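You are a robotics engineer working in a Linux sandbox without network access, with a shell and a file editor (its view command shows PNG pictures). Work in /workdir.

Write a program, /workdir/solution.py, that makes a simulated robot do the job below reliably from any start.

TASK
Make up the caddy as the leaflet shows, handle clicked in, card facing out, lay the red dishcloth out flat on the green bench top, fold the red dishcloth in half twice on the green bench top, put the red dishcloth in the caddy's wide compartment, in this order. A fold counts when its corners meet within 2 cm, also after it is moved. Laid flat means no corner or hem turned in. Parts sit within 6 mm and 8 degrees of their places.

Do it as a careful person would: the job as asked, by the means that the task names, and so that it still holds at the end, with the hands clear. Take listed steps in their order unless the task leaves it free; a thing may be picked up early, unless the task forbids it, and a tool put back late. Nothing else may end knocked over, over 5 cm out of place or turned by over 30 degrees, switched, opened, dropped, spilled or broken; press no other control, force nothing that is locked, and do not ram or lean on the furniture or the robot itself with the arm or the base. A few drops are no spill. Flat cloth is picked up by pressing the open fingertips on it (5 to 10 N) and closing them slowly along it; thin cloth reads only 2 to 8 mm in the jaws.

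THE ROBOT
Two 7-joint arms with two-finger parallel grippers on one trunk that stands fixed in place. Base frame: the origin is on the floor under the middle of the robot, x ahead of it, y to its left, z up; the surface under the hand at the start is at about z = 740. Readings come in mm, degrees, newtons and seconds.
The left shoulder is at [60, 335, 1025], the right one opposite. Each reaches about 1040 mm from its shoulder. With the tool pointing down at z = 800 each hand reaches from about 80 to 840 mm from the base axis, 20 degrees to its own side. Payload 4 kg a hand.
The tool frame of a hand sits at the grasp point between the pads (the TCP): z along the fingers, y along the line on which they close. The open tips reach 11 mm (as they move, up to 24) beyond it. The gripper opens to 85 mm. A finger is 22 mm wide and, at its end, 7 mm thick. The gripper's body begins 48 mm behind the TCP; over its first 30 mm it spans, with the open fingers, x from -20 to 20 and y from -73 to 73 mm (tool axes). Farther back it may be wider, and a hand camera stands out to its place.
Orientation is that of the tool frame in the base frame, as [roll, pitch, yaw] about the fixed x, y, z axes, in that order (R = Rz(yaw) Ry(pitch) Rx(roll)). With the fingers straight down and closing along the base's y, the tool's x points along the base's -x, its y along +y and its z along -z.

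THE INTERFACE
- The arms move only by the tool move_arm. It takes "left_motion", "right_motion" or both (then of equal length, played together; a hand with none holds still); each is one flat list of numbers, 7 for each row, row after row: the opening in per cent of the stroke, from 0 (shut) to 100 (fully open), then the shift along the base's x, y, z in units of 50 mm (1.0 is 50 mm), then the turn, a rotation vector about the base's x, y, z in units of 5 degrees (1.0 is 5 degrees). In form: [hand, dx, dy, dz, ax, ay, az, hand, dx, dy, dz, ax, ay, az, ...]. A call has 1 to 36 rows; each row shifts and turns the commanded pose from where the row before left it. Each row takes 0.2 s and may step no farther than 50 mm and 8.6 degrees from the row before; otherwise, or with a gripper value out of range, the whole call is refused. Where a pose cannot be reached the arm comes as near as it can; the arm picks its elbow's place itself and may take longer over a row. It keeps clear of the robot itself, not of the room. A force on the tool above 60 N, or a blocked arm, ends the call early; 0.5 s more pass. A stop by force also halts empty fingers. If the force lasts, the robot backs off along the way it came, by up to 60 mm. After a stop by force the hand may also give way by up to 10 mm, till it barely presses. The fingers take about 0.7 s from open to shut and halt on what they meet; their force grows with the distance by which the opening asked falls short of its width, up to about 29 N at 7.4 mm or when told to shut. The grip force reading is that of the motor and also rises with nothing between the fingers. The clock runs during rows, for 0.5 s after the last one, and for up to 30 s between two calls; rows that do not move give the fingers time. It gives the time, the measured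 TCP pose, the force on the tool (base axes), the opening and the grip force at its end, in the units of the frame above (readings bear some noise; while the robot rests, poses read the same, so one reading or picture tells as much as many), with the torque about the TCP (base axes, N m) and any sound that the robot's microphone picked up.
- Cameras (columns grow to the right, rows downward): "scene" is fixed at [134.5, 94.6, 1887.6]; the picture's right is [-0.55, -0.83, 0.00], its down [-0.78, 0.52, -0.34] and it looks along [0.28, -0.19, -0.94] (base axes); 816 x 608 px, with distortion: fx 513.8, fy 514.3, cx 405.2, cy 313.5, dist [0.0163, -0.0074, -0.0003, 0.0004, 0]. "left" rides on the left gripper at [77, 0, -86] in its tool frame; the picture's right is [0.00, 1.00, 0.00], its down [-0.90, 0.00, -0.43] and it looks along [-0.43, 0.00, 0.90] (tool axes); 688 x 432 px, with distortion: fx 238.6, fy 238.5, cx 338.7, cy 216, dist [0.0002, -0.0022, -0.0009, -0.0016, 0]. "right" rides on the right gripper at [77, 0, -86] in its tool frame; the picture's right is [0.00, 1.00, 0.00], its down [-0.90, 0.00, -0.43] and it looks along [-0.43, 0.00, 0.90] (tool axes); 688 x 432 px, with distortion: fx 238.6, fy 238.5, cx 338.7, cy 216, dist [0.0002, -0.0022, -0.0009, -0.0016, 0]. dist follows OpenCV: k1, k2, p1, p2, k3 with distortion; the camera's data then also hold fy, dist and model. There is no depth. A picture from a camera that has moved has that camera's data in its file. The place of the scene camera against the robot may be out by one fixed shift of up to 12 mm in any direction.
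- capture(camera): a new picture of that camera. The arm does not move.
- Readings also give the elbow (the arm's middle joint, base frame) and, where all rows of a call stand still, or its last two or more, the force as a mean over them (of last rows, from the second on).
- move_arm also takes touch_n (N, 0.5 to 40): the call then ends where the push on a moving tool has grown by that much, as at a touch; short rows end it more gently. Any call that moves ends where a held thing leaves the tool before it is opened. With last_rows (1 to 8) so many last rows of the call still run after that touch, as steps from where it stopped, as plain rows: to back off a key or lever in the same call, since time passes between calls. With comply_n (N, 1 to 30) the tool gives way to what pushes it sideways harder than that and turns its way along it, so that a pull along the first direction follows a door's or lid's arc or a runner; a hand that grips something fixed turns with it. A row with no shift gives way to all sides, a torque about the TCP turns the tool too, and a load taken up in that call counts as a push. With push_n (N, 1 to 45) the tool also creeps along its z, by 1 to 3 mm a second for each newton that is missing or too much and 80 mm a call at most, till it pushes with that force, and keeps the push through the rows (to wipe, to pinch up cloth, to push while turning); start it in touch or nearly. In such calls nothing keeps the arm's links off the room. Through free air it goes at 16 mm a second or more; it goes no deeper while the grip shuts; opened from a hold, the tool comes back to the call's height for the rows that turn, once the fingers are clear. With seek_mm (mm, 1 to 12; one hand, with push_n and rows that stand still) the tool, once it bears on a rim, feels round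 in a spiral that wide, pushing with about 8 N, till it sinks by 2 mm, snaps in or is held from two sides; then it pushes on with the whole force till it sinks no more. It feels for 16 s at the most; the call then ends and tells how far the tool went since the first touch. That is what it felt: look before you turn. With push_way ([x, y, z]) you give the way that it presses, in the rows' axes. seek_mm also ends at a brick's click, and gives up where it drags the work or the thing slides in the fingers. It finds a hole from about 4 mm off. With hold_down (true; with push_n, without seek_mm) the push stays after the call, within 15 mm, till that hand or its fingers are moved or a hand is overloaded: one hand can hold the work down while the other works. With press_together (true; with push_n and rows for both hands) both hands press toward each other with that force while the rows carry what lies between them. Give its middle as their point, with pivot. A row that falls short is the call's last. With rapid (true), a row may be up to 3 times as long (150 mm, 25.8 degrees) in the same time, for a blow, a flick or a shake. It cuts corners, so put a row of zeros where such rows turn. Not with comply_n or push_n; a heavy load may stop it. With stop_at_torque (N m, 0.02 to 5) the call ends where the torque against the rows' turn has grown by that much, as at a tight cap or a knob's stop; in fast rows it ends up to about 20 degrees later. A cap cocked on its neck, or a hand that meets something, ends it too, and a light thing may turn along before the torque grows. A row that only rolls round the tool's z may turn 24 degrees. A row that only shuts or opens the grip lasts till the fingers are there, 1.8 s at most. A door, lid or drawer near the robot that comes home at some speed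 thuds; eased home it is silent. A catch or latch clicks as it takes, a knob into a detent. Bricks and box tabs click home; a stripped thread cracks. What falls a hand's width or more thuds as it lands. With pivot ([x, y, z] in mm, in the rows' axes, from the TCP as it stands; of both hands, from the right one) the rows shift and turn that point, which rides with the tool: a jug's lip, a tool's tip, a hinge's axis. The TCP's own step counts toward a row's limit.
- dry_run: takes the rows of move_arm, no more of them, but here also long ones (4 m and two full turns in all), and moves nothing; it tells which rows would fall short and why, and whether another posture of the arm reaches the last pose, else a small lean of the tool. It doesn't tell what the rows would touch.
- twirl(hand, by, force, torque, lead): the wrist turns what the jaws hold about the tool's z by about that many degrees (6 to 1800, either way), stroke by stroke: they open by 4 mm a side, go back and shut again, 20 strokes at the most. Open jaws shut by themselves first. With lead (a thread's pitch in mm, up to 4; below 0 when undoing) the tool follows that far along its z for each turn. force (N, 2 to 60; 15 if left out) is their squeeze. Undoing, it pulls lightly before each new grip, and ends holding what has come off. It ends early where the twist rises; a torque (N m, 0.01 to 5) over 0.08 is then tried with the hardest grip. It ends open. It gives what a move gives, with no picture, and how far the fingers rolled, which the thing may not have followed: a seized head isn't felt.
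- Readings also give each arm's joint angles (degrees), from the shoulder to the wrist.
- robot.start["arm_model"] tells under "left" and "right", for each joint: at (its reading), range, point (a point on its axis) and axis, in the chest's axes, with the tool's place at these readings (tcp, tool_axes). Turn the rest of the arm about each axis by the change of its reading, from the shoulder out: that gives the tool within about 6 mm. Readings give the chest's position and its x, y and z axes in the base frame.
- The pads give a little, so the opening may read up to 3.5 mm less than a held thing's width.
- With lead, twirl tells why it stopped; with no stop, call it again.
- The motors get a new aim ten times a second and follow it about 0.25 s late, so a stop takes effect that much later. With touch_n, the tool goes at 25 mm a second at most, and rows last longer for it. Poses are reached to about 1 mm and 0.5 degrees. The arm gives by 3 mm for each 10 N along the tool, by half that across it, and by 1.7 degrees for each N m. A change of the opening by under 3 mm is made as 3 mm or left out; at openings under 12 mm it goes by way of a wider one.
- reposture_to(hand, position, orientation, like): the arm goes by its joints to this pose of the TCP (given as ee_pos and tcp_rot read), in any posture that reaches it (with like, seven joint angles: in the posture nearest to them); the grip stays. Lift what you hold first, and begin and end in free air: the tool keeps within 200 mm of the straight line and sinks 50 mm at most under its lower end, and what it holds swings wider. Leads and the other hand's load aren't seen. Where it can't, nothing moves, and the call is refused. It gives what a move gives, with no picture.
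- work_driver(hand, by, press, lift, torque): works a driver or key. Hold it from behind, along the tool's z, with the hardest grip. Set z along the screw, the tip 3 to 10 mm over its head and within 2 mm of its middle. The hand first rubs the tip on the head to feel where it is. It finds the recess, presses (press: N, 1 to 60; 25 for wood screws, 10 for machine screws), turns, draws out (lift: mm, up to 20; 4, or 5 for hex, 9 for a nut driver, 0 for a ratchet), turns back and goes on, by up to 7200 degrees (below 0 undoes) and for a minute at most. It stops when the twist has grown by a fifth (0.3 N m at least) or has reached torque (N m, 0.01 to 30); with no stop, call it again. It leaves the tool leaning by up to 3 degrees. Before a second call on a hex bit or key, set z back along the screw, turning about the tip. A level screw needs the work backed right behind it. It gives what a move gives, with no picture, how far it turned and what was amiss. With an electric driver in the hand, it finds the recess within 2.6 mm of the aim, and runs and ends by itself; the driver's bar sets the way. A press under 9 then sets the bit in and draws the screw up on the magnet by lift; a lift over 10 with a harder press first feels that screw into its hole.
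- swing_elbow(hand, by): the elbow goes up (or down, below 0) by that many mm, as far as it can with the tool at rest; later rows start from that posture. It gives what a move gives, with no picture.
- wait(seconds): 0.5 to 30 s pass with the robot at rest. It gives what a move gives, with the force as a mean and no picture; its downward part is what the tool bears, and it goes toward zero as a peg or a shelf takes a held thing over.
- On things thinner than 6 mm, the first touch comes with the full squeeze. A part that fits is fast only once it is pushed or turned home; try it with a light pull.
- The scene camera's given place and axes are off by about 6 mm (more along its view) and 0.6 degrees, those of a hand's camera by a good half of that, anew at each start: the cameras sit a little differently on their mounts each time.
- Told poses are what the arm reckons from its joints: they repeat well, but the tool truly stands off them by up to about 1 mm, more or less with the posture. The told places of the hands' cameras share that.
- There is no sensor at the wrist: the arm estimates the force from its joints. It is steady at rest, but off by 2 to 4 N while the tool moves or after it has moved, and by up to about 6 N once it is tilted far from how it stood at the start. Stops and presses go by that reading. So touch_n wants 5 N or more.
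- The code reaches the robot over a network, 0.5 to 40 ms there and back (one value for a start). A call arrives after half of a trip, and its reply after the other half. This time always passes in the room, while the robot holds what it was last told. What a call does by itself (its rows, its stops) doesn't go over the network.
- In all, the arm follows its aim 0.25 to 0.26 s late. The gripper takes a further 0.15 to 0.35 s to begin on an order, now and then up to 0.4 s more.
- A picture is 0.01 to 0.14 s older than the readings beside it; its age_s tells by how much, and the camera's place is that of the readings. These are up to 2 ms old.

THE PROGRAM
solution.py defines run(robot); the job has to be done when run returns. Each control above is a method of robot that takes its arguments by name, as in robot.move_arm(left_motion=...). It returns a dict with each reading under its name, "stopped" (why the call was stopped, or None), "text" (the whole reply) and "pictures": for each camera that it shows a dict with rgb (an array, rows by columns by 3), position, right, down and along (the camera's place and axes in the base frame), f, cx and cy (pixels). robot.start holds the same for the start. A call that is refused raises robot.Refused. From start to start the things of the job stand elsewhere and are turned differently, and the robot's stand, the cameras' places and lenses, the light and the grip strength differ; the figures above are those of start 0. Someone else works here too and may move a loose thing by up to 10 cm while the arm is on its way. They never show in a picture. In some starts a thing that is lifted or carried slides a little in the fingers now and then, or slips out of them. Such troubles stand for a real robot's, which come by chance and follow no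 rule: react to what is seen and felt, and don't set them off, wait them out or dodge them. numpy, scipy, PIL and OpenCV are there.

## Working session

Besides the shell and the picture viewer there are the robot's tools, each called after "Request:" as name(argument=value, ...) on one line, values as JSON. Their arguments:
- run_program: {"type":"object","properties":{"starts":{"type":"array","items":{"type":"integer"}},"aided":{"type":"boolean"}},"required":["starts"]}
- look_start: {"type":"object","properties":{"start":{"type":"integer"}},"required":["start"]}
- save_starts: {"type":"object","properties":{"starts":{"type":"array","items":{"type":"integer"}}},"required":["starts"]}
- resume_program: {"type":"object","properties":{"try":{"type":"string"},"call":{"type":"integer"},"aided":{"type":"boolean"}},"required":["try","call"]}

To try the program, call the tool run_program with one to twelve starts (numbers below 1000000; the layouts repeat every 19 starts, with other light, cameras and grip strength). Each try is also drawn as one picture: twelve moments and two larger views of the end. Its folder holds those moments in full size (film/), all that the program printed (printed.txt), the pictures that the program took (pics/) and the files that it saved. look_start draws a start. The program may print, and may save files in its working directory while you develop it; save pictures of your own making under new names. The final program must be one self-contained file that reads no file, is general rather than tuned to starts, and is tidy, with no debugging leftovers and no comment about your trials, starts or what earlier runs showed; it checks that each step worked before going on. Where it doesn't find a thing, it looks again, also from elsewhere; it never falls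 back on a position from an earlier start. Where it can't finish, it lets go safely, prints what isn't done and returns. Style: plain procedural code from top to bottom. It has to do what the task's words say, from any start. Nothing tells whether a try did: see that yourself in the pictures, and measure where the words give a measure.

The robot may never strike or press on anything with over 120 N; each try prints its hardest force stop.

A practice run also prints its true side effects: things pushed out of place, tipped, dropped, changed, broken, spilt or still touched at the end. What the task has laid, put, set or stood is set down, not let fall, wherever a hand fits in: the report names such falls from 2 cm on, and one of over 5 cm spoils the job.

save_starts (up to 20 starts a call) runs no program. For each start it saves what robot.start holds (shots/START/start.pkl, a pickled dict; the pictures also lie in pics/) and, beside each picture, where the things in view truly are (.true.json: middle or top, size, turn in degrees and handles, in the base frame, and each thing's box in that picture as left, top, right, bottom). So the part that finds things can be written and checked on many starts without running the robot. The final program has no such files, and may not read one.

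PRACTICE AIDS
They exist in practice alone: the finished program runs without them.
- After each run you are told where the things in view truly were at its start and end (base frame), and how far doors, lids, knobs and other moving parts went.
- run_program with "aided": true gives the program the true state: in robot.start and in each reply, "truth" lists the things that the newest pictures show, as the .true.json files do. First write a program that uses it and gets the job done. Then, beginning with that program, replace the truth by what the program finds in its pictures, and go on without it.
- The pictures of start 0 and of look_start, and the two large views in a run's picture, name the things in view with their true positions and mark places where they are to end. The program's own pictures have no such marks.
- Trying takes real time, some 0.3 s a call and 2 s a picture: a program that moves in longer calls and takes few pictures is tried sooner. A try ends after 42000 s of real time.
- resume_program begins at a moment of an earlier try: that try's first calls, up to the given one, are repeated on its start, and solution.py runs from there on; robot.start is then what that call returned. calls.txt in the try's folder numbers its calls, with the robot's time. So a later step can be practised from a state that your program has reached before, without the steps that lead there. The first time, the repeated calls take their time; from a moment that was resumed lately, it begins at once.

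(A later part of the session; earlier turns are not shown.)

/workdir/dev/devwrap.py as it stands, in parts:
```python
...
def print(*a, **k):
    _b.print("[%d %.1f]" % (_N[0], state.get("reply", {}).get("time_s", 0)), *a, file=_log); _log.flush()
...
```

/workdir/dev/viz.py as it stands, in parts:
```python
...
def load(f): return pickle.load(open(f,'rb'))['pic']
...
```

Request:
run_program(starts=[91,92,93,94,95,96,97,98,99,100,101,102])

```text
start 91: the program ran to its end; ended at 886 s after 452 calls; force stops 0; side effects: none; picture: runs/077_start91/film.png
truly, at the start (base frame, mm): teal caddy middle [420.0, -199.0, 760.0], turned 102.0 degrees; white caddy insert middle [455.0, 371.0, 771.0], turned -3.0 degrees; dish gel bottle middle [359.0, 448.0, 810.0], turned -93.0 degrees; scouring powder tub middle [355.0, 376.0, 796.0], turned -93.0 degrees; pot brush middle [351.0, 305.0, 790.0], turned -93.0 degrees; combo price card middle [291.0, 430.0, 773.0], turned -93.0 degrees; green scouring pad middle [283.0, 318.0, 771.0], turned -93.0 degrees; teal caddy handle middle [520.0, 367.0, 811.0], turned -3.0 degrees; red dishcloth middle [491.0, 92.0, 762.0], its own corners [[458.0, 169.0, 741.0], [433.0, 48.0, 755.0], [454.0, 23.0, 748.0], [578.0, 89.0, 741.0]], 23% lying open; green bench top top [620.0, 65.0, 740.0], turned 90.0 degrees; caddy's wide compartment top [421.0, -147.0, 744.0], turned 102.0 degrees; caddy leaflet middle [765.0, 73.0, 873.0], turned -94.0 degrees; caddy parts tray middle [405.0, 373.0, 755.0], turned -93.0 degrees; yellow t-shirt middle [748.0, 460.0, 772.0], its own corners (two of the hem, then the upper outer ends) [[669.0, 455.0, 741.0], [741.0, 463.0, 741.0], [797.0, 361.0, 741.0], [693.0,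 537.0, 741.0]], the middle of its top edge [832.0, 437.0, 745.0], 20% lying open
truly, at the end (base frame, mm): teal caddy middle [393.0, -253.0, 760.0], turned -180.0 degrees; white caddy insert middle [499.0, -240.0, 769.0], turned -180.0 degrees; dish gel bottle middle [504.0, -176.0, 808.0], turned -179.0 degrees; scouring powder tub middle [504.0, -240.0, 794.0], turned 180.0 degrees; pot brush middle [506.0, -303.0, 788.0], turned -179.0 degrees; combo price card middle [341.0, -132.0, 779.0], turned -180.0 degrees; green scouring pad middle [344.0, -361.0, 777.0], turned -180.0 degrees; teal caddy handle middle [451.0, -242.0, 809.0], turned -180.0 degrees; red dishcloth middle [333.0, -241.0, 749.0], its own corners [[273.0, -312.0, 754.0], [268.0, -316.0, 745.0], [262.0, -318.0, 746.0], [272.0, -313.0, 748.0]], 26% lying open; green bench top top [620.0, 65.0, 740.0], turned 90.0 degrees; caddy's wide compartment top [343.0, -242.0, 744.0], turned -180.0 degrees; caddy parts tray middle [405.0, 373.0, 755.0], turned -93.0 degrees; yellow t-shirt middle [748.0, 460.0, 772.0], its own corners (two of the hem, then the upper outer ends) [[669.0, 455.0, 741.0], [741.0, 463.0, 741.0], [797.0, 361.0, 741.0], [693.0, 537.0, 741.0]], the middle of its top edge [832.0, 437.0, 745.0], 20% lying open
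Beginning anew with the dishcloth, as its corners do not meet: it measures 173 by 158 mm and a layer juts 25 mm.
Done: the caddy is made up and the folded dishcloth lies in its wide compartment.

start 92: the program ran to its end; ended at 1083 s after 533 calls; force stops 0; side effects: none; picture: runs/077_start92/film.png
truly, at the start (base frame, mm): teal caddy middle [463.0, -302.0, 760.0], turned 116.0 degrees; white caddy insert middle [448.0, 264.0, 771.0], turned -6.0 degrees; dish gel bottle middle [356.0, 346.0, 810.0], turned -96.0 degrees; scouring powder tub middle [348.0, 274.0, 796.0], turned -96.0 degrees; pot brush middle [341.0, 203.0, 790.0], turned -96.0 degrees; combo price card middle [287.0, 331.0, 773.0], turned -96.0 degrees; green scouring pad middle [274.0, 220.0, 771.0], turned -96.0 degrees; teal caddy handle middle [512.0, 257.0, 811.0], turned -6.0 degrees; red dishcloth middle [478.0, -44.0, 761.0], its own corners [[448.0, 7.0, 742.0], [398.0, -116.0, 769.0], [455.0, -143.0, 782.0], [570.0, 7.0, 741.0]], 30% lying open; green bench top top [620.0, -35.0, 740.0], turned 90.0 degrees; caddy's wide compartment top [451.0, -252.0, 744.0], turned 116.0 degrees; caddy parts tray middle [398.0, 269.0, 755.0], turned -96.0 degrees
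truly, at the end (base frame, mm): teal caddy middle [389.0, -447.0, 760.0], turned 0.0 degrees; white caddy insert middle [280.0, -459.0, 769.0], turned 0.0 degrees; dish gel bottle middle [275.0, -525.0, 808.0], turned 6.0 degrees; scouring powder tub middle [276.0, -460.0, 794.0], turned 1.0 degrees; pot brush middle [273.0, -396.0, 788.0], turned 1.0 degrees; combo price card middle [439.0, -568.0, 779.0], turned 0.0 degrees; green scouring pad middle [438.0, -337.0, 777.0], turned 0.0 degrees; teal caddy handle middle [331.0, -459.0, 809.0], turned 0.0 degrees; red dishcloth middle [494.0, -8.0, 748.0], its own corners [[527.0, -149.0, 741.0], [458.0, -71.0, 741.0], [456.0, 97.0, 741.0], [424.0, 42.0, 747.0]], 38% lying open; green bench top top [620.0, -35.0, 740.0], turned 90.0 degrees; caddy's wide compartment top [439.0, -458.0, 744.0], turned 0.0 degrees; caddy parts tray middle [399.0, 269.0, 755.0], turned -96.0 degrees; yellow t-shirt middle [748.0, 360.0, 772.0], its own corners (two of the hem, then the upper outer ends) [[669.0, 355.0, 741.0], [741.0, 363.0, 741.0], [797.0, 261.0, 741.0], [693.0, 437.0, 741.0]], the middle of its top edge [832.0, 337.0, 745.0], 20% lying open
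Beginning anew with the dishcloth, as its corners do not meet: it measures 152 by 162 mm and a layer juts 25 mm.
Stopped, as the dishcloth does not come to lie flat. Not done: laying the dishcloth out flat; folding it twice; putting it in the caddy.

start 93: the program ran to its end; ended at 491 s after 275 calls; force stops 0; side effects: none; picture: runs/077_start93/film.png
truly, at the start (base frame, mm): teal caddy middle [468.0, -230.0, 760.0], turned 26.0 degrees; white caddy insert middle [454.0, 393.0, 771.0], turned 6.0 degrees; dish gel bottle middle [347.0, 455.0, 810.0], turned -84.0 degrees; scouring powder tub middle [354.0, 383.0, 796.0], turned -84.0 degrees; pot brush middle [361.0, 311.0, 790.0], turned -84.0 degrees; combo price card middle [282.0, 426.0, 773.0], turned -84.0 degrees; green scouring pad middle [293.0, 315.0, 771.0], turned -84.0 degrees; teal caddy handle middle [518.0, 399.0, 811.0], turned 6.0 degrees; red dishcloth middle [444.0, 137.0, 759.0], its own corners [[398.0, 201.0, 741.0], [389.0, 75.0, 761.0], [433.0, 73.0, 778.0], [538.0, 185.0, 741.0]], 29% lying open; green bench top top [620.0, 65.0, 740.0], turned 90.0 degrees; caddy's wide compartment top [518.0, -219.0, 744.0], turned 26.0 degrees; caddy parts tray middle [404.0, 388.0, 755.0], turned -84.0 degrees; caddy leaflet middle [812.0, 9.0, 873.0], turned -80.0 degrees; yellow t-shirt middle [748.0, 460.0, 772.0], its own corners (two of the hem, then the upper outer ends) [[669.0, 455.0, 741.0], [741.0, 463.0, 741.0], [797.0, 361.0, 741.0], [693.0, 537.0, 741.0]], the middle of its top edge [832.0, 437.0, 745.0], 20% lying open
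truly, at the end (base frame, mm): teal caddy middle [373.0, -119.0, 760.0], turned 0.0 degrees; white caddy insert middle [263.0, -132.0, 769.0], turned 0.0 degrees; dish gel bottle middle [256.0, -198.0, 808.0], turned 0.0 degrees; scouring powder tub middle [258.0, -130.0, 794.0], turned 3.0 degrees; pot brush middle [258.0, -66.0, 788.0], turned 0.0 degrees; combo price card middle [422.0, -239.0, 779.0], turned 0.0 degrees; green scouring pad middle [219.0, 314.0, 750.0], turned -95.0 degrees; teal caddy handle middle [315.0, -130.0, 809.0], turned 0.0 degrees; red dishcloth middle [444.0, 137.0, 759.0], its own corners [[398.0, 201.0, 741.0], [389.0, 75.0, 761.0], [433.0, 73.0, 778.0], [538.0, 185.0, 741.0]], 29% lying open; green bench top top [620.0, 65.0, 740.0], turned 90.0 degrees; caddy's wide compartment top [423.0, -130.0, 744.0], turned 0.0 degrees; caddy parts tray middle [405.0, 388.0, 755.0], turned -84.0 degrees; yellow t-shirt middle [748.0, 460.0, 772.0], its own corners (two of the hem, then the upper outer ends) [[669.0, 455.0, 741.0], [741.0, 463.0, 741.0], [797.0, 361.0, 741.0], [693.0, 537.0, 741.0]], the middle of its top edge [832.0, 437.0, 745.0], 20% lying open
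Stopped, as the pad does not go into its place. Not done: making up the caddy; laying the dishcloth out flat; folding it twice; putting it in the caddy.

start 94: the program ran to its end; ended at 960 s after 489 calls; force stops 0; side effects: none; picture: runs/077_start94/film.png
truly, at the start (base frame, mm): teal caddy middle [441.0, -238.0, 760.0], turned -124.0 degrees; white caddy insert middle [454.0, 391.0, 771.0], turned -1.0 degrees; dish gel bottle middle [355.0, 465.0, 810.0], turned -91.0 degrees; scouring powder tub middle [354.0, 393.0, 796.0], turned -91.0 degrees; pot brush middle [352.0, 321.0, 790.0], turned -91.0 degrees; combo price card middle [287.0, 445.0, 773.0], turned -91.0 degrees; green scouring pad middle [284.0, 333.0, 771.0], turned -91.0 degrees; teal caddy handle middle [519.0, 390.0, 811.0], turned -1.0 degrees; red dishcloth middle [473.0, 18.0, 755.0], its own corners [[418.0, 80.0, 741.0], [413.0, -44.0, 778.0], [559.0, -108.0, 741.0], [544.0, 72.0, 741.0]], 38% lying open; green bench top top [620.0, 65.0, 740.0], turned 90.0 degrees; caddy's wide compartment top [404.0, -273.0, 744.0], turned -124.0 degrees; caddy leaflet middle [777.0, 26.0, 873.0], turned -85.0 degrees; caddy parts tray middle [404.0, 392.0, 755.0], turned -91.0 degrees; yellow t-shirt middle [748.0, 460.0, 772.0], its own corners (two of the hem, then the upper outer ends) [[669.0, 455.0, 741.0], [741.0, 463.0, 741.0], [797.0, 361.0, 741.0], [693.0, 537.0, 741.0]], the middle of its top edge [832.0, 437.0, 745.0], 20% lying open
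truly, at the end (base frame, mm): teal caddy middle [388.0, -253.0, 760.0], turned -180.0 degrees; white caddy insert middle [497.0, -243.0, 769.0], turned -180.0 degrees; dish gel bottle middle [503.0, -181.0, 808.0], turned 179.0 degrees; scouring powder tub middle [502.0, -243.0, 794.0], turned -178.0 degrees; pot brush middle [503.0, -306.0, 788.0], turned -180.0 degrees; combo price card middle [338.0, -132.0, 779.0], turned -180.0 degrees; green scouring pad middle [338.0, -360.0, 777.0], turned -180.0 degrees; teal caddy handle middle [446.0, -241.0, 809.0], turned 180.0 degrees; red dishcloth middle [334.0, -245.0, 750.0], its own corners [[281.0, -324.0, 750.0], [288.0, -326.0, 747.0], [271.0, -321.0, 747.0], [270.0, -317.0, 758.0]], 25% lying open; green bench top top [620.0, 65.0, 740.0], turned 90.0 degrees; caddy's wide compartment top [338.0, -242.0, 744.0], turned -180.0 degrees; caddy parts tray middle [404.0, 392.0, 755.0], turned -91.0 degrees; yellow t-shirt middle [748.0, 460.0, 772.0], its own corners (two of the hem, then the upper outer ends) [[669.0, 455.0, 741.0], [741.0, 463.0, 741.0], [797.0, 361.0, 741.0], [693.0, 537.0, 741.0]], the middle of its top edge [832.0, 437.0, 745.0], 20% lying open
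Beginning anew with the dishcloth, as its corners do not meet: it measures 179 by 156 mm and a layer juts 31 mm.
Done: the caddy is made up and the folded dishcloth lies in its wide compartment.

start 95: the program ran to its end; ended at 1000 s after 509 calls; force stops 0; side effects: none; picture: runs/077_start95/film.png
truly, at the start (base frame, mm): teal caddy middle [429.0, -233.0, 760.0], turned -129.0 degrees; white caddy insert middle [435.0, 285.0, 771.0], turned -4.0 degrees; dish gel bottle middle [341.0, 364.0, 810.0], turned -94.0 degrees; scouring powder tub middle [336.0, 293.0, 796.0], turned -94.0 degrees; pot brush middle [330.0, 221.0, 790.0], turned -94.0 degrees; combo price card middle [273.0, 348.0, 773.0], turned -94.0 degrees; green scouring pad middle [263.0, 236.0, 771.0], turned -94.0 degrees; teal caddy handle middle [500.0, 280.0, 811.0], turned -4.0 degrees; red dishcloth middle [490.0, -12.0, 760.0], its own corners [[465.0, 60.0, 741.0], [405.0, -28.0, 786.0], [488.0, -119.0, 772.0], [592.0, 7.0, 741.0]], 28% lying open; green bench top top [620.0, -35.0, 740.0], turned 90.0 degrees; caddy's wide compartment top [389.0, -264.0, 744.0], turned -129.0 degrees; caddy parts tray middle [386.0, 289.0, 755.0], turned -94.0 degrees
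truly, at the end (base frame, mm): teal caddy middle [387.0, -450.0, 760.0], turned 0.0 degrees; white caddy insert middle [277.0, -461.0, 769.0], turned -1.0 degrees; dish gel bottle middle [269.0, -525.0, 808.0], turned -1.0 degrees; scouring powder tub middle [271.0, -462.0, 794.0], turned -5.0 degrees; pot brush middle [270.0, -397.0, 788.0], turned -8.0 degrees; combo price card middle [437.0, -571.0, 779.0], turned 0.0 degrees; green scouring pad middle [439.0, -340.0, 777.0], turned 0.0 degrees; teal caddy handle middle [329.0, -461.0, 809.0], turned 0.0 degrees; red dishcloth middle [382.0, 32.0, 747.0], its own corners [[297.0, -23.0, 741.0], [312.0, -39.0, 741.0], [316.0, -41.0, 742.0], [330.0, -39.0, 741.0]], 26% lying open; green bench top top [620.0, -35.0, 740.0], turned 90.0 degrees; caddy's wide compartment top [437.0, -461.0, 744.0], turned 0.0 degrees; caddy parts tray middle [385.0, 289.0, 755.0], turned -94.0 degrees; yellow t-shirt middle [748.0, 360.0, 772.0], its own corners (two of the hem, then the upper outer ends) [[669.0, 355.0, 741.0], [741.0, 363.0, 741.0], [797.0, 261.0, 741.0], [693.0, 437.0, 741.0]], the middle of its top edge [832.0, 337.0, 745.0], 20% lying open; caddy leaflet middle [772.0, -89.0, 873.0], turned -80.0 degrees
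Beginning anew with the dishcloth, as its corners do not meet: it measures 178 by 155 mm and a layer juts 30 mm.
Setting the dishcloth down, as the right hand lost its hold.
Beginning anew with the dishcloth, as its corners do not meet: it measures 165 by 156 mm and a layer juts 17 mm.
Stopped, as the dishcloth does not come to lie flat. Not done: laying the dishcloth out flat; folding it twice; putting it in the caddy.

start 96: the program ran to its end; ended at 903 s after 469 calls; force stops 0; side effects: none; picture: runs/077_start96/film.png
truly, at the start (base frame, mm): teal caddy middle [415.0, -329.0, 760.0], turned -100.0 degrees; white caddy insert middle [430.0, 270.0, 771.0], turned 0.0 degrees; dish gel bottle middle [330.0, 342.0, 810.0], turned -90.0 degrees; scouring powder tub middle [330.0, 270.0, 796.0], turned -90.0 degrees; pot brush middle [330.0, 198.0, 790.0], turned -90.0 degrees; combo price card middle [262.0, 319.0, 773.0], turned -90.0 degrees; green scouring pad middle [262.0, 207.0, 771.0], turned -90.0 degrees; teal caddy handle middle [495.0, 271.0, 811.0], turned 0.0 degrees; red dishcloth middle [467.0, 36.0, 757.0], its own corners [[432.0, 108.0, 742.0], [371.0, -2.0, 750.0], [437.0, -30.0, 765.0], [591.0, 83.0, 741.0]], 32% lying open; green bench top top [620.0, -35.0, 740.0], turned 90.0 degrees; caddy's wide compartment top [395.0, -377.0, 744.0], turned -100.0 degrees; caddy parts tray middle [380.0, 270.0, 755.0], turned -90.0 degrees; caddy leaflet middle [739.0, -46.0, 873.0], turned -106.0 degrees
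truly, at the end (base frame, mm): teal caddy middle [386.0, -254.0, 760.0], turned -180.0 degrees; white caddy insert middle [492.0, -240.0, 769.0], turned -180.0 degrees; dish gel bottle middle [497.0, -174.0, 808.0], turned -172.0 degrees; scouring powder tub middle [496.0, -238.0, 794.0], turned -171.0 degrees; pot brush middle [500.0, -302.0, 788.0], turned -175.0 degrees; combo price card middle [336.0, -133.0, 779.0], turned -180.0 degrees; green scouring pad middle [338.0, -361.0, 777.0], turned -180.0 degrees; teal caddy handle middle [444.0, -242.0, 809.0], turned -180.0 degrees; red dishcloth middle [334.0, -242.0, 750.0], its own corners [[265.0, -310.0, 745.0], [265.0, -311.0, 746.0], [267.0, -315.0, 748.0], [276.0, -309.0, 751.0]], 24% lying open; caddy's wide compartment top [336.0, -243.0, 744.0], turned -180.0 degrees; caddy parts tray middle [379.0, 282.0, 755.0], turned -86.0 degrees; yellow t-shirt middle [748.0, 359.0, 772.0], its own corners (two of the hem, then the upper outer ends) [[669.0, 355.0, 741.0], [741.0, 363.0, 741.0], [797.0, 261.0, 741.0], [693.0, 436.0, 741.0]], the middle of its top edge [832.0, 336.0, 745.0], 20% lying open
Beginning anew with the dishcloth, as its corners do not meet: it measures 178 by 155 mm and a layer juts 30 mm.
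Done: the caddy is made up and the folded dishcloth lies in its wide compartment.

start 97: the program ran to its end; ended at 1025 s after 529 calls; force stops 0; side effects: none; picture: runs/077_start97/film.png
truly, at the start (base frame, mm): teal caddy middle [476.0, -231.0, 760.0], turned 64.0 degrees; white caddy insert middle [504.0, 369.0, 771.0], turned -7.0 degrees; dish gel bottle middle [414.0, 452.0, 810.0], turned -97.0 degrees; scouring powder tub middle [405.0, 381.0, 796.0], turned -97.0 degrees; pot brush middle [396.0, 309.0, 790.0], turned -97.0 degrees; combo price card middle [344.0, 439.0, 773.0], turned -97.0 degrees; green scouring pad middle [330.0, 327.0, 771.0], turned -97.0 degrees; teal caddy handle middle [569.0, 361.0, 811.0], turned -7.0 degrees; red dishcloth middle [535.0, 90.0, 758.0], its own corners [[517.0, 162.0, 742.0], [449.0, 34.0, 742.0], [506.0, 12.0, 761.0], [630.0, 117.0, 741.0]], 27% lying open; green bench top top [670.0, 65.0, 740.0], turned 90.0 degrees; caddy's wide compartment top [509.0, -191.0, 744.0], turned 64.0 degrees; caddy parts tray middle [455.0, 375.0, 755.0], turned -97.0 degrees
truly, at the end (base frame, mm): teal caddy middle [441.0, -254.0, 760.0], turned -180.0 degrees; white caddy insert middle [546.0, -239.0, 769.0], turned -180.0 degrees; dish gel bottle middle [552.0, -173.0, 808.0], turned -178.0 degrees; scouring powder tub middle [554.0, -237.0, 794.0], turned -178.0 degrees; pot brush middle [555.0, -303.0, 788.0], turned -179.0 degrees; combo price card middle [389.0, -133.0, 779.0], turned -180.0 degrees; green scouring pad middle [391.0, -362.0, 777.0], turned -180.0 degrees; teal caddy handle middle [499.0, -242.0, 809.0], turned -180.0 degrees; red dishcloth middle [388.0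, -245.0, 749.0], its own corners [[332.0, -321.0, 745.0], [332.0, -321.0, 751.0], [316.0, -320.0, 747.0], [343.0, -310.0, 763.0]], 26% lying open; green bench top top [670.0, 65.0, 740.0], turned 90.0 degrees; caddy's wide compartment top [391.0, -243.0, 744.0], turned -180.0 degrees; caddy parts tray middle [455.0, 375.0, 755.0], turned -97.0 degrees; yellow t-shirt middle [798.0, 460.0, 772.0], its own corners (two of the hem, then the upper outer ends) [[719.0, 455.0, 741.0], [791.0, 463.0, 741.0], [847.0, 361.0, 741.0], [743.0, 537.0, 741.0]], the middle of its top edge [882.0, 437.0, 745.0], 20% lying open
Beginning anew with the dishcloth, as its corners do not meet: it measures 164 by 164 mm and a layer juts 16 mm.
Beginning anew with the dishcloth, as its corners do not meet: it measures 154 by 172 mm and a layer juts 20 mm.
Done: the caddy is made up and the folded dishcloth lies in its wide compartment.

start 98: the program ran to its end; ended at 816 s after 416 calls; force stops 0; side effects: none; picture: runs/077_start98/film.png
truly, at the start (base frame, mm): teal caddy middle [438.0, -163.0, 760.0], turned 178.0 degrees; white caddy insert middle [451.0, 404.0, 771.0], turned 3.0 degrees; dish gel bottle middle [347.0, 471.0, 810.0], turned -87.0 degrees; scouring powder tub middle [351.0, 399.0, 796.0], turned -87.0 degrees; pot brush middle [354.0, 327.0, 790.0], turned -87.0 degrees; combo price card middle [281.0, 445.0, 773.0], turned -87.0 degrees; green scouring pad middle [286.0, 334.0, 771.0], turned -87.0 degrees; teal caddy handle middle [515.0, 408.0, 811.0], turned 3.0 degrees; red dishcloth middle [417.0, 52.0, 758.0], its own corners [[378.0, 103.0, 741.0], [349.0, -29.0, 742.0], [440.0, -38.0, 787.0], [492.0, 121.0, 741.0]],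 34% lying open; green bench top top [620.0, 65.0, 740.0], turned 90.0 degrees; caddy's wide compartment top [388.0, -150.0, 744.0], turned 178.0 degrees; caddy parts tray middle [401.0, 402.0, 755.0], turned -87.0 degrees; yellow t-shirt middle [748.0, 459.0, 772.0], its own corners (two of the hem, then the upper outer ends) [[669.0, 455.0, 741.0], [741.0, 463.0, 741.0], [797.0, 361.0, 741.0], [693.0, 536.0, 741.0]], the middle of its top edge [832.0, 436.0, 745.0], 20% lying open; caddy leaflet middle [773.0, 37.0, 873.0], turned -102.0 degrees
truly, at the end (base frame, mm): teal caddy middle [387.0, -262.0, 760.0], turned -180.0 degrees; white caddy insert middle [495.0, -247.0, 769.0], turned -180.0 degrees; dish gel bottle middle [502.0, -183.0, 808.0], turned -179.0 degrees; scouring powder tub middle [502.0, -245.0, 794.0], turned -179.0 degrees; pot brush middle [503.0, -309.0, 788.0], turned -178.0 degrees; combo price card middle [335.0, -142.0, 779.0], turned -180.0 degrees; green scouring pad middle [337.0, -370.0, 777.0], turned -179.0 degrees; teal caddy handle middle [445.0, -250.0, 809.0], turned -180.0 degrees; red dishcloth middle [338.0, -255.0, 749.0], its own corners [[276.0, -325.0, 755.0], [269.0, -328.0, 745.0], [269.0, -330.0, 747.0], [268.0, -318.0, 748.0]], 26% lying open; green bench top top [620.0, 65.0, 740.0], turned 90.0 degrees; caddy's wide compartment top [337.0, -251.0, 744.0], turned -180.0 degrees; caddy parts tray middle [401.0, 402.0, 755.0], turned -87.0 degrees; yellow t-shirt middle [748.0, 459.0, 772.0], its own corners (two of the hem, then the upper outer ends) [[669.0, 455.0, 741.0], [741.0, 463.0, 741.0], [797.0, 361.0, 741.0], [693.0, 536.0, 741.0]], the middle of its top edge [832.0, 436.0, 745.0], 20% lying open
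Beginning anew with the dishcloth, as its corners do not meet: it measures 177 by 154 mm and a layer juts 29 mm.
Done: the caddy is made up and the folded dishcloth lies in its wide compartment.

start 99: the program ran to its end; ended at 941 s after 484 calls; force stops 0; side effects: none; picture: runs/077_start99/film.png
truly, at the start (base frame, mm): teal caddy middle [465.0, -222.0, 760.0], turned -50.0 degrees; white caddy insert middle [455.0, 387.0, 771.0], turned 4.0 degrees; dish gel bottle middle [351.0, 453.0, 810.0], turned -86.0 degrees; scouring powder tub middle [355.0, 381.0, 796.0], turned -86.0 degrees; pot brush middle [360.0, 309.0, 790.0], turned -86.0 degrees; combo price card middle [285.0, 427.0, 773.0], turned -86.0 degrees; green scouring pad middle [291.0, 315.0, 771.0], turned -86.0 degrees; teal caddy handle middle [520.0, 391.0, 811.0], turned 4.0 degrees; red dishcloth middle [423.0, 44.0, 757.0], its own corners [[382.0, 91.0, 741.0], [358.0, -45.0, 747.0], [457.0, -66.0, 771.0], [514.0, 124.0, 741.0]], 34% lying open; green bench top top [620.0, 65.0, 740.0], turned 90.0 degrees; caddy's wide compartment top [488.0, -268.0, 744.0], turned -50.0 degrees; caddy parts tray middle [405.0, 384.0, 755.0], turned -86.0 degrees; caddy leaflet middle [815.0, 35.0, 873.0], turned -100.0 degrees; yellow t-shirt middle [748.0, 460.0, 772.0], its own corners (two of the hem, then the upper outer ends) [[669.0, 455.0, 741.0], [741.0, 463.0, 741.0], [797.0, 361.0, 741.0], [693.0, 537.0, 741.0]], the middle of its top edge [832.0, 437.0, 745.0], 20% lying open
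truly, at the end (base frame, mm): teal caddy middle [384.0, -394.0, 760.0], turned -1.0 degrees; white caddy insert middle [275.0, -404.0, 769.0], turned 0.0 degrees; dish gel bottle middle [270.0, -469.0, 808.0], turned -2.0 degrees; scouring powder tub middle [270.0, -402.0, 794.0], turned -1.0 degrees; pot brush middle [269.0, -339.0, 788.0], turned -1.0 degrees; combo price card middle [432.0, -515.0, 779.0], turned -1.0 degrees; green scouring pad middle [434.0, -286.0, 777.0], turned -1.0 degrees; teal caddy handle middle [325.0, -405.0, 809.0], turned -1.0 degrees; red dishcloth middle [465.0, -20.0, 744.0], its own corners [[571.0, 166.0, 755.0], [569.0, -119.0, 744.0], [276.0, -129.0, 743.0], [539.0, -103.0, 743.0]], 55% lying open; green bench top top [620.0, 65.0, 740.0], turned 90.0 degrees; caddy's wide compartment top [433.0, -406.0, 744.0], turned -1.0 degrees; caddy parts tray middle [406.0, 384.0, 755.0], turned -87.0 degrees; yellow t-shirt middle [748.0, 460.0, 772.0], its own corners (two of the hem, then the upper outer ends) [[669.0, 455.0, 741.0], [741.0, 463.0, 741.0], [797.0, 361.0, 741.0], [693.0, 537.0, 741.0]], the middle of its top edge [832.0, 437.0, 745.0], 20% lying open
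Beginning anew with the dishcloth, as its corners do not meet: it measures 169 by 156 mm and a layer juts 21 mm.
Stopped, as the dishcloth does not come to lie flat. Not done: laying the dishcloth out flat; folding it twice; putting it in the caddy.

start 100: the program ran to its end; ended at 691 s after 364 calls; force stops 0; side effects: none; picture: runs/077_start100/film.png
truly, at the start (base frame, mm): teal caddy middle [413.0, -153.0, 760.0], turned 89.0 degrees; white caddy insert middle [446.0, 411.0, 771.0], turned 11.0 degrees; dish gel bottle middle [334.0, 462.0, 810.0], turned -79.0 degrees; scouring powder tub middle [347.0, 392.0, 796.0], turned -79.0 degrees; pot brush middle [361.0, 321.0, 790.0], turned -79.0 degrees; combo price card middle [272.0, 428.0, 773.0], turned -79.0 degrees; green scouring pad middle [293.0, 318.0, 771.0], turned -79.0 degrees; teal caddy handle middle [509.0, 423.0, 811.0], turned 11.0 degrees; red dishcloth middle [446.0, 72.0, 761.0], its own corners [[406.0, 126.0, 741.0], [374.0, 4.0, 766.0], [418.0, -4.0, 782.0], [532.0, 109.0, 741.0]], 28% lying open; green bench top top [620.0, 65.0, 740.0], turned 90.0 degrees; caddy's wide compartment top [426.0, -103.0, 744.0], turned 89.0 degrees; caddy parts tray middle [396.0, 401.0, 755.0], turned -79.0 degrees; caddy leaflet middle [743.0, 17.0, 873.0], turned -107.0 degrees; yellow t-shirt middle [748.0, 460.0, 772.0], its own corners (two of the hem, then the upper outer ends) [[669.0, 455.0, 741.0], [741.0, 463.0, 741.0], [797.0, 361.0, 741.0], [693.0, 537.0, 741.0]], the middle of its top edge [832.0, 437.0, 745.0], 20% lying open
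truly, at the end (base frame, mm): teal caddy middle [391.0, -249.0, 760.0], turned 180.0 degrees; white caddy insert middle [498.0, -239.0, 769.0], turned -180.0 degrees; dish gel bottle middle [504.0, -177.0, 808.0], turned -179.0 degrees; scouring powder tub middle [506.0, -237.0, 794.0], turned -179.0 degrees; pot brush middle [505.0, -301.0, 788.0], turned -179.0 degrees; combo price card middle [341.0, -127.0, 779.0], turned 180.0 degrees; green scouring pad middle [341.0, -358.0, 777.0], turned 180.0 degrees; teal caddy handle middle [449.0, -237.0, 809.0], turned 180.0 degrees; red dishcloth middle [336.0, -236.0, 750.0], its own corners [[280.0, -315.0, 752.0], [267.0, -300.0, 745.0], [266.0, -306.0, 746.0], [267.0, -305.0, 753.0]], 25% lying open; green bench top top [620.0, 65.0, 740.0], turned 90.0 degrees; caddy's wide compartment top [341.0, -237.0, 744.0], turned 180.0 degrees; caddy parts tray middle [397.0, 401.0, 755.0], turned -79.0 degrees; yellow t-shirt middle [748.0, 460.0, 772.0], its own corners (two of the hem, then the upper outer ends) [[669.0, 455.0, 741.0], [741.0, 463.0, 741.0], [797.0, 361.0, 741.0], [693.0, 537.0, 741.0]], the middle of its top edge [832.0, 437.0, 745.0], 20% lying open
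Done: the caddy is made up and the folded dishcloth lies in its wide compartment.

start 101: the program ran to its end; ended at 919 s after 474 calls; force stops 0; side effects: none; picture: runs/077_start101/film.png
truly, at the start (base frame, mm): teal caddy middle [437.0, -378.0, 760.0], turned -128.0 degrees; white caddy insert middle [452.0, 388.0, 771.0], turned -4.0 degrees; dish gel bottle middle [357.0, 467.0, 810.0], turned -94.0 degrees; scouring powder tub middle [352.0, 395.0, 796.0], turned -94.0 degrees; pot brush middle [347.0, 323.0, 790.0], turned -94.0 degrees; combo price card middle [289.0, 450.0, 773.0], turned -94.0 degrees; green scouring pad middle [280.0, 338.0, 771.0], turned -94.0 degrees; teal caddy handle middle [517.0, 383.0, 811.0], turned -4.0 degrees; red dishcloth middle [434.0, 63.0, 759.0], its own corners [[385.0, 143.0, 741.0], [371.0, 28.0, 756.0], [403.0, -5.0, 752.0], [533.0, 85.0, 741.0]], 27% lying open; green bench top top [620.0, 65.0, 740.0], turned 90.0 degrees; caddy's wide compartment top [397.0, -410.0, 744.0], turned -128.0 degrees; caddy leaflet middle [694.0, 124.0, 873.0], turned -89.0 degrees; caddy parts tray middle [402.0, 391.0, 755.0], turned -94.0 degrees
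truly, at the end (base frame, mm): teal caddy middle [390.0, -393.0, 760.0], turned -1.0 degrees; white caddy insert middle [280.0, -402.0, 769.0], turned -1.0 degrees; dish gel bottle middle [271.0, -466.0, 808.0], turned -2.0 degrees; scouring powder tub middle [274.0, -403.0, 794.0], turned -2.0 degrees; pot brush middle [275.0, -340.0, 788.0], turned -1.0 degrees; combo price card middle [438.0, -514.0, 779.0], turned -1.0 degrees; green scouring pad middle [442.0, -283.0, 777.0], turned -1.0 degrees; teal caddy handle middle [332.0, -404.0, 809.0], turned -1.0 degrees; red dishcloth middle [518.0, -10.0, 749.0], its own corners [[538.0, 125.0, 741.0], [553.0, 136.0, 741.0], [491.0, -120.0, 741.0], [486.0, -92.0, 746.0]], 29% lying open; green bench top top [620.0, 65.0, 740.0], turned 90.0 degrees; caddy's wide compartment top [440.0, -405.0, 744.0], turned -1.0 degrees; caddy parts tray middle [403.0, 391.0, 755.0], turned -94.0 degrees; caddy leaflet middle [710.0, 124.0, 873.0], turned -90.0 degrees; yellow t-shirt middle [748.0, 460.0, 772.0], its own corners (two of the hem, then the upper outer ends) [[669.0, 455.0, 741.0], [741.0, 463.0, 741.0], [797.0, 361.0, 741.0], [693.0, 537.0, 741.0]], the middle of its top edge [832.0, 437.0, 745.0], 20% lying open
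Beginning anew with the dishcloth, as its corners do not meet: it measures 171 by 162 mm and a layer juts 25 mm.
Beginning anew with the dishcloth, as its corners do not meet: it measures 165 by 155 mm and a layer juts 17 mm.
Stopped, as the dishcloth does not come to lie flat. Not done: laying the dishcloth out flat; folding it twice; putting it in the caddy.

start 102: the program ran to its end; ended at 938 s after 476 calls; force stops 0; side effects: none; picture: runs/077_start102/film.png
truly, at the start (base frame, mm): teal caddy middle [451.0, -239.0, 760.0], turned -149.0 degrees; white caddy insert middle [462.0, 368.0, 771.0], turned -5.0 degrees; dish gel bottle middle [369.0, 449.0, 810.0], turned -95.0 degrees; scouring powder tub middle [362.0, 378.0, 796.0], turned -95.0 degrees; pot brush middle [356.0, 306.0, 790.0], turned -95.0 degrees; combo price card middle [300.0, 434.0, 773.0], turned -95.0 degrees; green scouring pad middle [289.0, 322.0, 771.0], turned -95.0 degrees; teal caddy handle middle [527.0, 362.0, 811.0], turned -5.0 degrees; red dishcloth middle [494.0, 119.0, 759.0], its own corners [[474.0, 167.0, 741.0], [429.0, 39.0, 742.0], [464.0, 19.0, 769.0], [597.0, 169.0, 741.0]], 31% lying open; green bench top top [620.0, 65.0, 740.0], turned 90.0 degrees; caddy's wide compartment top [402.0, -255.0, 744.0], turned -149.0 degrees; caddy parts tray middle [412.0, 373.0, 755.0], turned -95.0 degrees
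truly, at the end (base frame, mm): teal caddy middle [384.0, -243.0, 760.0], turned -179.0 degrees; white caddy insert middle [492.0, -229.0, 769.0], turned -179.0 degrees; dish gel bottle middle [499.0, -165.0, 808.0], turned -179.0 degrees; scouring powder tub middle [498.0, -230.0, 794.0], turned -179.0 degrees; pot brush middle [501.0, -293.0, 788.0], turned -180.0 degrees; combo price card middle [332.0, -122.0, 779.0], turned -179.0 degrees; green scouring pad middle [336.0, -352.0, 777.0], turned -180.0 degrees; teal caddy handle middle [442.0, -231.0, 809.0], turned -179.0 degrees; red dishcloth middle [327.0, -242.0, 749.0], its own corners [[274.0, -327.0, 745.0], [273.0, -316.0, 752.0], [270.0, -318.0, 750.0], [276.0, -327.0, 750.0]], 26% lying open; green bench top top [620.0, 65.0, 740.0], turned 90.0 degrees; caddy's wide compartment top [334.0, -232.0, 744.0], turned -179.0 degrees; caddy parts tray middle [413.0, 373.0, 755.0], turned -95.0 degrees; yellow t-shirt middle [748.0, 460.0, 772.0], its own corners (two of the hem, then the upper outer ends) [[669.0, 455.0, 741.0], [741.0, 463.0, 741.0], [797.0, 361.0, 741.0], [693.0, 537.0, 741.0]], the middle of its top edge [832.0, 437.0, 745.0], 20% lying open
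Done: the caddy is made up and the folded dishcloth lies in its wide compartment.
```

```bash
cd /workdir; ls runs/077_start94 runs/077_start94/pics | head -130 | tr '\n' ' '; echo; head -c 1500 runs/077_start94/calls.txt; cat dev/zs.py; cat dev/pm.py
```

```text
runs/077_start94: calls.txt film film.png pics printed.txt solution.py  runs/077_start94/pics: 000_left.json 000_left.png 000_right.json 000_right.png 000_scene.json 000_scene.png 006_left.json 006_left.png 009_right.json 009_right.png 011_right.json 011_right.png 013_right.json 013_right.png 016_right.json 016_right.png 018_right.json 018_right.png 021_right.json 021_right.png 023_right.json 023_right.png 036_right.json 036_right.png 038_right.json 038_right.png 042_left.json 042_left.png 044_left.json 044_left.png 047_left.json 047_left.png 049_left.json 049_left.png 052_left.json 052_left.png 054_left.json 054_left.png 057_left.json 057_left.png 066_left.json 066_left.png 075_left.json 075_left.png 078_left.json 078_left.png 080_left.json 080_left.png 089_left.json 089_left.png 100_left.json 100_left.png 102_left.json 102_left.png 111_left.json 111_left.png 120_left.json 120_left.png 122_left.json 122_left.png 130_left.json 130_left.png 139_left.json 139_left.png 142_left.json 142_left.png 150_left.json 150_left.png 159_left.json 159_left.png 161_left.json 161_left.png 169_left.json 169_left.png 179_right.json 179_right.png 190_right.json 190_right.png 193_right.json 193_right.png 196_left.json 196_left.png 198_left.json 198_left.png 206_left.json 206_left.png 216_right.json 216_right.png 227_right.json 227_right.png 230_left.json 230_left.png 256_left.json 256_left.png 258_left.json 258_left.png 276_left.json 276_left.png 278_left.json 278_left.png 295_left.json 295_left.png 300_left.json 300_left.png 302_left.json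 302_left.png 313_left.json 313_left.png 314_right.json 314_right.png 316_left.json 316_left.png 317_right.json 317_right.png 330_left.json 330_left.png 338_left.json 338_left.png 349_left.json 349_left.png 355_left.json 
1 7.9 s reposture_to
2 15.7 s reposture_to
3 17.2 s move_arm
4 17.2 s capture
5 21.4 s move_arm
6 21.4 s capture
7 24.3 s move_arm
8 24.3 s capture
9 26.0 s move_arm
10 26.0 s capture
11 29.5 s move_arm
12 29.5 s capture
13 32.5 s move_arm
14 32.5 s capture
15 36.2 s move_arm
16 36.2 s capture
17 40.5 s move_arm
18 40.5 s capture
19 43.3 s move_arm
20 45.6 s move_arm
21 46.9 s move_arm
22 51.0 s move_arm
23 51.8 s move_arm
24 52.9 s move_arm
25 53.8 s move_arm
26 55.0 s move_arm
27 56.6 s move_arm
28 56.6 s capture
29 58.2 s move_arm
30 58.2 s capture
31 60.9 s move_arm
32 65.0 s move_arm
33 65.0 s capture
34 66.5 s move_arm
35 66.5 s capture
36 70.0 s move_arm
37 70.0 s capture
38 73.0 s move_arm
39 73.0 s capture
40 76.7 s move_arm
41 76.7 s capture
42 79.8 s move_arm
43 79.8 s capture
44 84.9 s move_arm
45 84.9 s capture
46 88.4 s move_arm
47 90.4 s move_arm
48 92.2 s move_arm
49 93.3 s move_arm
50 94.6 s move_arm
51 98.9 s move_arm
52 98.9 s capture
53 101.0 s move_arm
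54 101.9 s move_arm
55 106.2 s move_arm
56 107.3 s move_arm
57 108.4 s move_arm
58 109.7 s move_arm
59 111.2 s move_arm
60 111.2 s capture
61 115.1 s move_arm
62 115.1 s capture
63 120.1 s move_arm
64 120.1 s capture
65 124.9 s move_arm
66 126.8 s move_arm
67 128.2 s move_arm
68 129.4 s move_arm
69 131.3 s move_arm
70 135.0 s move_arm
71 135.0 s capture
72 136.3 s move_arm
73 138.0 s move_arm
74 142.3 s move_arm
75 144.2 s move_arm
76 145.5 s move_arm
77 146.6 s move_arm
78 147.3 s move_arm
79 150.7 s move_import sys,cv2,numpy as np
d=sys.argv[1]; ns=[int(x) for x in sys.argv[2].split(',')]
x0,y0,x1,y1=[int(v) for v in sys.argv[3].split(',')]; s=float(sys.argv[4]); cols=int(sys.argv[5])
T=[]
for n in ns:
    im=cv2.imread('/workdir/runs/%s/p%03d.png'%(d,n))[y0:y1,x0:x1]
    im=cv2.resize(im,None,fx=s,fy=s,interpolation=cv2.INTER_CUBIC); cv2.putText(im,str(n),(4,18),0,0.6,(0,255,255),2); T.append(im)
while len(T)%cols: T.append(T[0]*0)
cv2.imwrite('/workdir/pics/a.png',np.vstack([np.hstack(T[i:i+cols]) for i in range(0,len(T),cols)]))
"""pm.py cols scale run:n[:crop] ..."""
import sys; sys.path.insert(0,'/workdir')
from dev.viz import *
ims=[]
for a in sys.argv[3:]:
    run,ns=a.split(':')[:2]; run='runs/'+run.replace('_','_start')
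    for n in ns.split(','):
        im=cv2.imread('%s/p%03d.png'%(run,int(n)))
        if len(a.split(':'))>2: x0,y0,x1,y1=map(int,a.split(':')[2].split(',')); im=np.ascontiguousarray(im[y0:y1,x0:x1])
        ims.append(label(im,a.split(':')[0]+' '+n))
sheet(ims,int(sys.argv[1]),s=float(sys.argv[2]))
```

```bash
cd /workdir; cat > dev/rp.py <<'E'
"""rp.py cols scale run_start:name,name[:crop] ... pictures of a clean run"""
import sys,cv2,numpy as np,glob
T=[]
for a in sys.argv[3:]:
    p=a.split(':'); run='/workdir/runs/'+p[0].replace('_','_start')
    for n in p[1].split(','):
        f=glob.glob('%s/pics/%03d_*.png'%(run,int(n)))[0]; im=cv2.imread(f)
        if len(p)>2: x0,y0,x1,y1=map(int,p[2].split(',')); im=im[y0:y1,x0:x1]
        im=cv2.resize(im,None,fx=float(sys.argv[2]),fy=float(sys.argv[2]),interpolation=cv2.INTER_AREA if float(sys.argv[2])<1 else cv2.INTER_CUBIC)
        cv2.putText(im,p[0][4:]+' '+f.split('/')[-1][:5],(4,18),0,0.55,(0,255,255),2); T.append(im)
c=int(sys.argv[1])
while len(T)%c: T.append(T[0]*0)
cv2.imwrite('/workdir/pics/a.png',np.vstack([np.hstack(T[i:i+c]) for i in range(0,len(T),c)]))
E
python - <<'E'
import glob,json,numpy as np
for s in range(91,103):
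    fs=sorted(glob.glob('/workdir/runs/077_start%d/pics/*.json'%s))
    out=[]
    for f in fs:
        j=json.load(open(f)); n=f.split('/')[-1][:5]
        if j['position'][2]<900 and int(n[:3])>200: out.append('%s(%.0f,%.1f)'%(n,j['position'][0],j['position'][1]))
    print(s,' '.join(out))
print(j.keys())
E
```

```text
91 350_l(479,-1.5) 352_l(480,-0.7) 363_l(552,-0.5) 364_r(405,-2.4) 366_l(552,0.9) 367_r(406,-3.9) 453_l(560,-1.7) 454_r(413,3.3) 456_l(560,0.5) 457_r(412,-2.2)
92 432_l(480,-16.1) 434_l(479,-16.3) 446_l(552,-17.7) 447_r(404,-17.2) 449_l(553,-18.5) 450_r(404,-14.7)
93 
94 300_l(483,-1.5) 302_l(483,0.6) 313_l(556,0.5) 314_r(406,0.4) 316_l(556,0.6) 317_r(405,-0.3) 491_l(560,0.5) 492_r(410,3.6) 494_l(560,1.0) 495_r(410,0.6)
95 329_l(481,-14.2) 331_l(481,-12.4) 341_l(555,-13.0) 342_r(404,-13.3) 344_l(554,-9.7) 345_r(407,-12.6) 539_l(557,-12.9) 540_r(409,-10.2) 542_l(557,-13.9) 543_r(408,-12.6)
96 315_l(480,-11.4) 317_l(480,-11.4) 326_l(553,-12.5) 327_r(402,-10.3) 329_l(553,-12.3) 330_r(402,-12.0) 471_l(560,-11.6) 472_r(410,-10.1) 474_l(559,-13.4) 475_r(409,-8.1)
97 312_l(480,-0.3) 314_l(481,-1.3) 326_l(555,-1.0) 327_r(406,-0.4) 329_l(553,-0.7) 330_r(405,3.2) 416_l(555,5.8) 417_r(409,2.1) 419_l(557,5.3) 420_r(408,1.5) 533_l(560,-0.9) 534_r(413,-1.6) 536_l(561,-0.8) 537_r(412,1.1)
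98 313_l(482,-1.6) 315_l(483,-0.4) 325_l(557,-2.0) 326_r(408,-1.5) 328_l(556,-2.2) 329_r(407,-2.6) 415_l(560,1.2) 416_r(411,-1.5) 418_l(558,0.8) 419_r(411,-2.9)
99 300_l(484,-1.9) 302_l(484,-0.8) 311_l(557,-1.7) 312_r(407,-2.8) 314_l(557,-0.1) 315_r(407,-2.4)
100 348_l(482,2.4) 350_l(482,0.7) 361_l(554,2.5) 362_r(407,3.2) 364_l(554,0.8) 365_r(406,2.0)
101 291_l(482,-1.6) 293_l(482,-2.2) 304_l(555,-2.5) 305_r(406,-3.5) 307_l(555,-2.4) 308_r(406,-2.8) 458_l(557,-3.1) 459_r(410,-1.7) 461_l(557,-2.5) 462_r(408,-5.4)
102 466_l(479,1.0) 468_l(479,2.6) 480_l(552,0.9) 481_r(402,-1.1) 483_l(552,-0.3) 484_r(402,-0.2)
dict_keys(['position', 'right', 'down', 'along', 'f', 'cx', 'cy', 'fy', 'dist', 'model', 'age_s'])
```

```bash
cd /workdir; python dev/rp.py 4 0.9 077_94:316,317,330:150,60,530,330 077_96:329,330:150,60,530,330 077_98:328,329:150,60,530,330 077_95:345:150,60,530,330 077_100:364,365:150,60,530,330 077_102:483,484:150,60,530,330; ls runs/077_start9[4568]/pics/3[2-5]*.png
```

```text
runs/077_start94/pics/330_left.png
runs/077_start94/pics/338_left.png
runs/077_start94/pics/349_left.png
runs/077_start94/pics/355_left.png
runs/077_start95/pics/324_left.png
runs/077_start95/pics/329_left.png
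runs/077_start95/pics/331_left.png
runs/077_start95/pics/341_left.png
runs/077_start95/pics/342_right.png
runs/077_start95/pics/344_left.png
runs/077_start95/pics/345_right.png
runs/077_start95/pics/358_left.png
runs/077_start96/pics/326_left.png
runs/077_start96/pics/327_right.png
runs/077_start96/pics/329_left.png
runs/077_start96/pics/330_right.png
runs/077_start96/pics/343_left.png
runs/077_start96/pics/351_left.png
runs/077_start98/pics/325_left.png
runs/077_start98/pics/326_right.png
runs/077_start98/pics/328_left.png
runs/077_start98/pics/329_right.png
runs/077_start98/pics/342_left.png
runs/077_start98/pics/349_left.png
```

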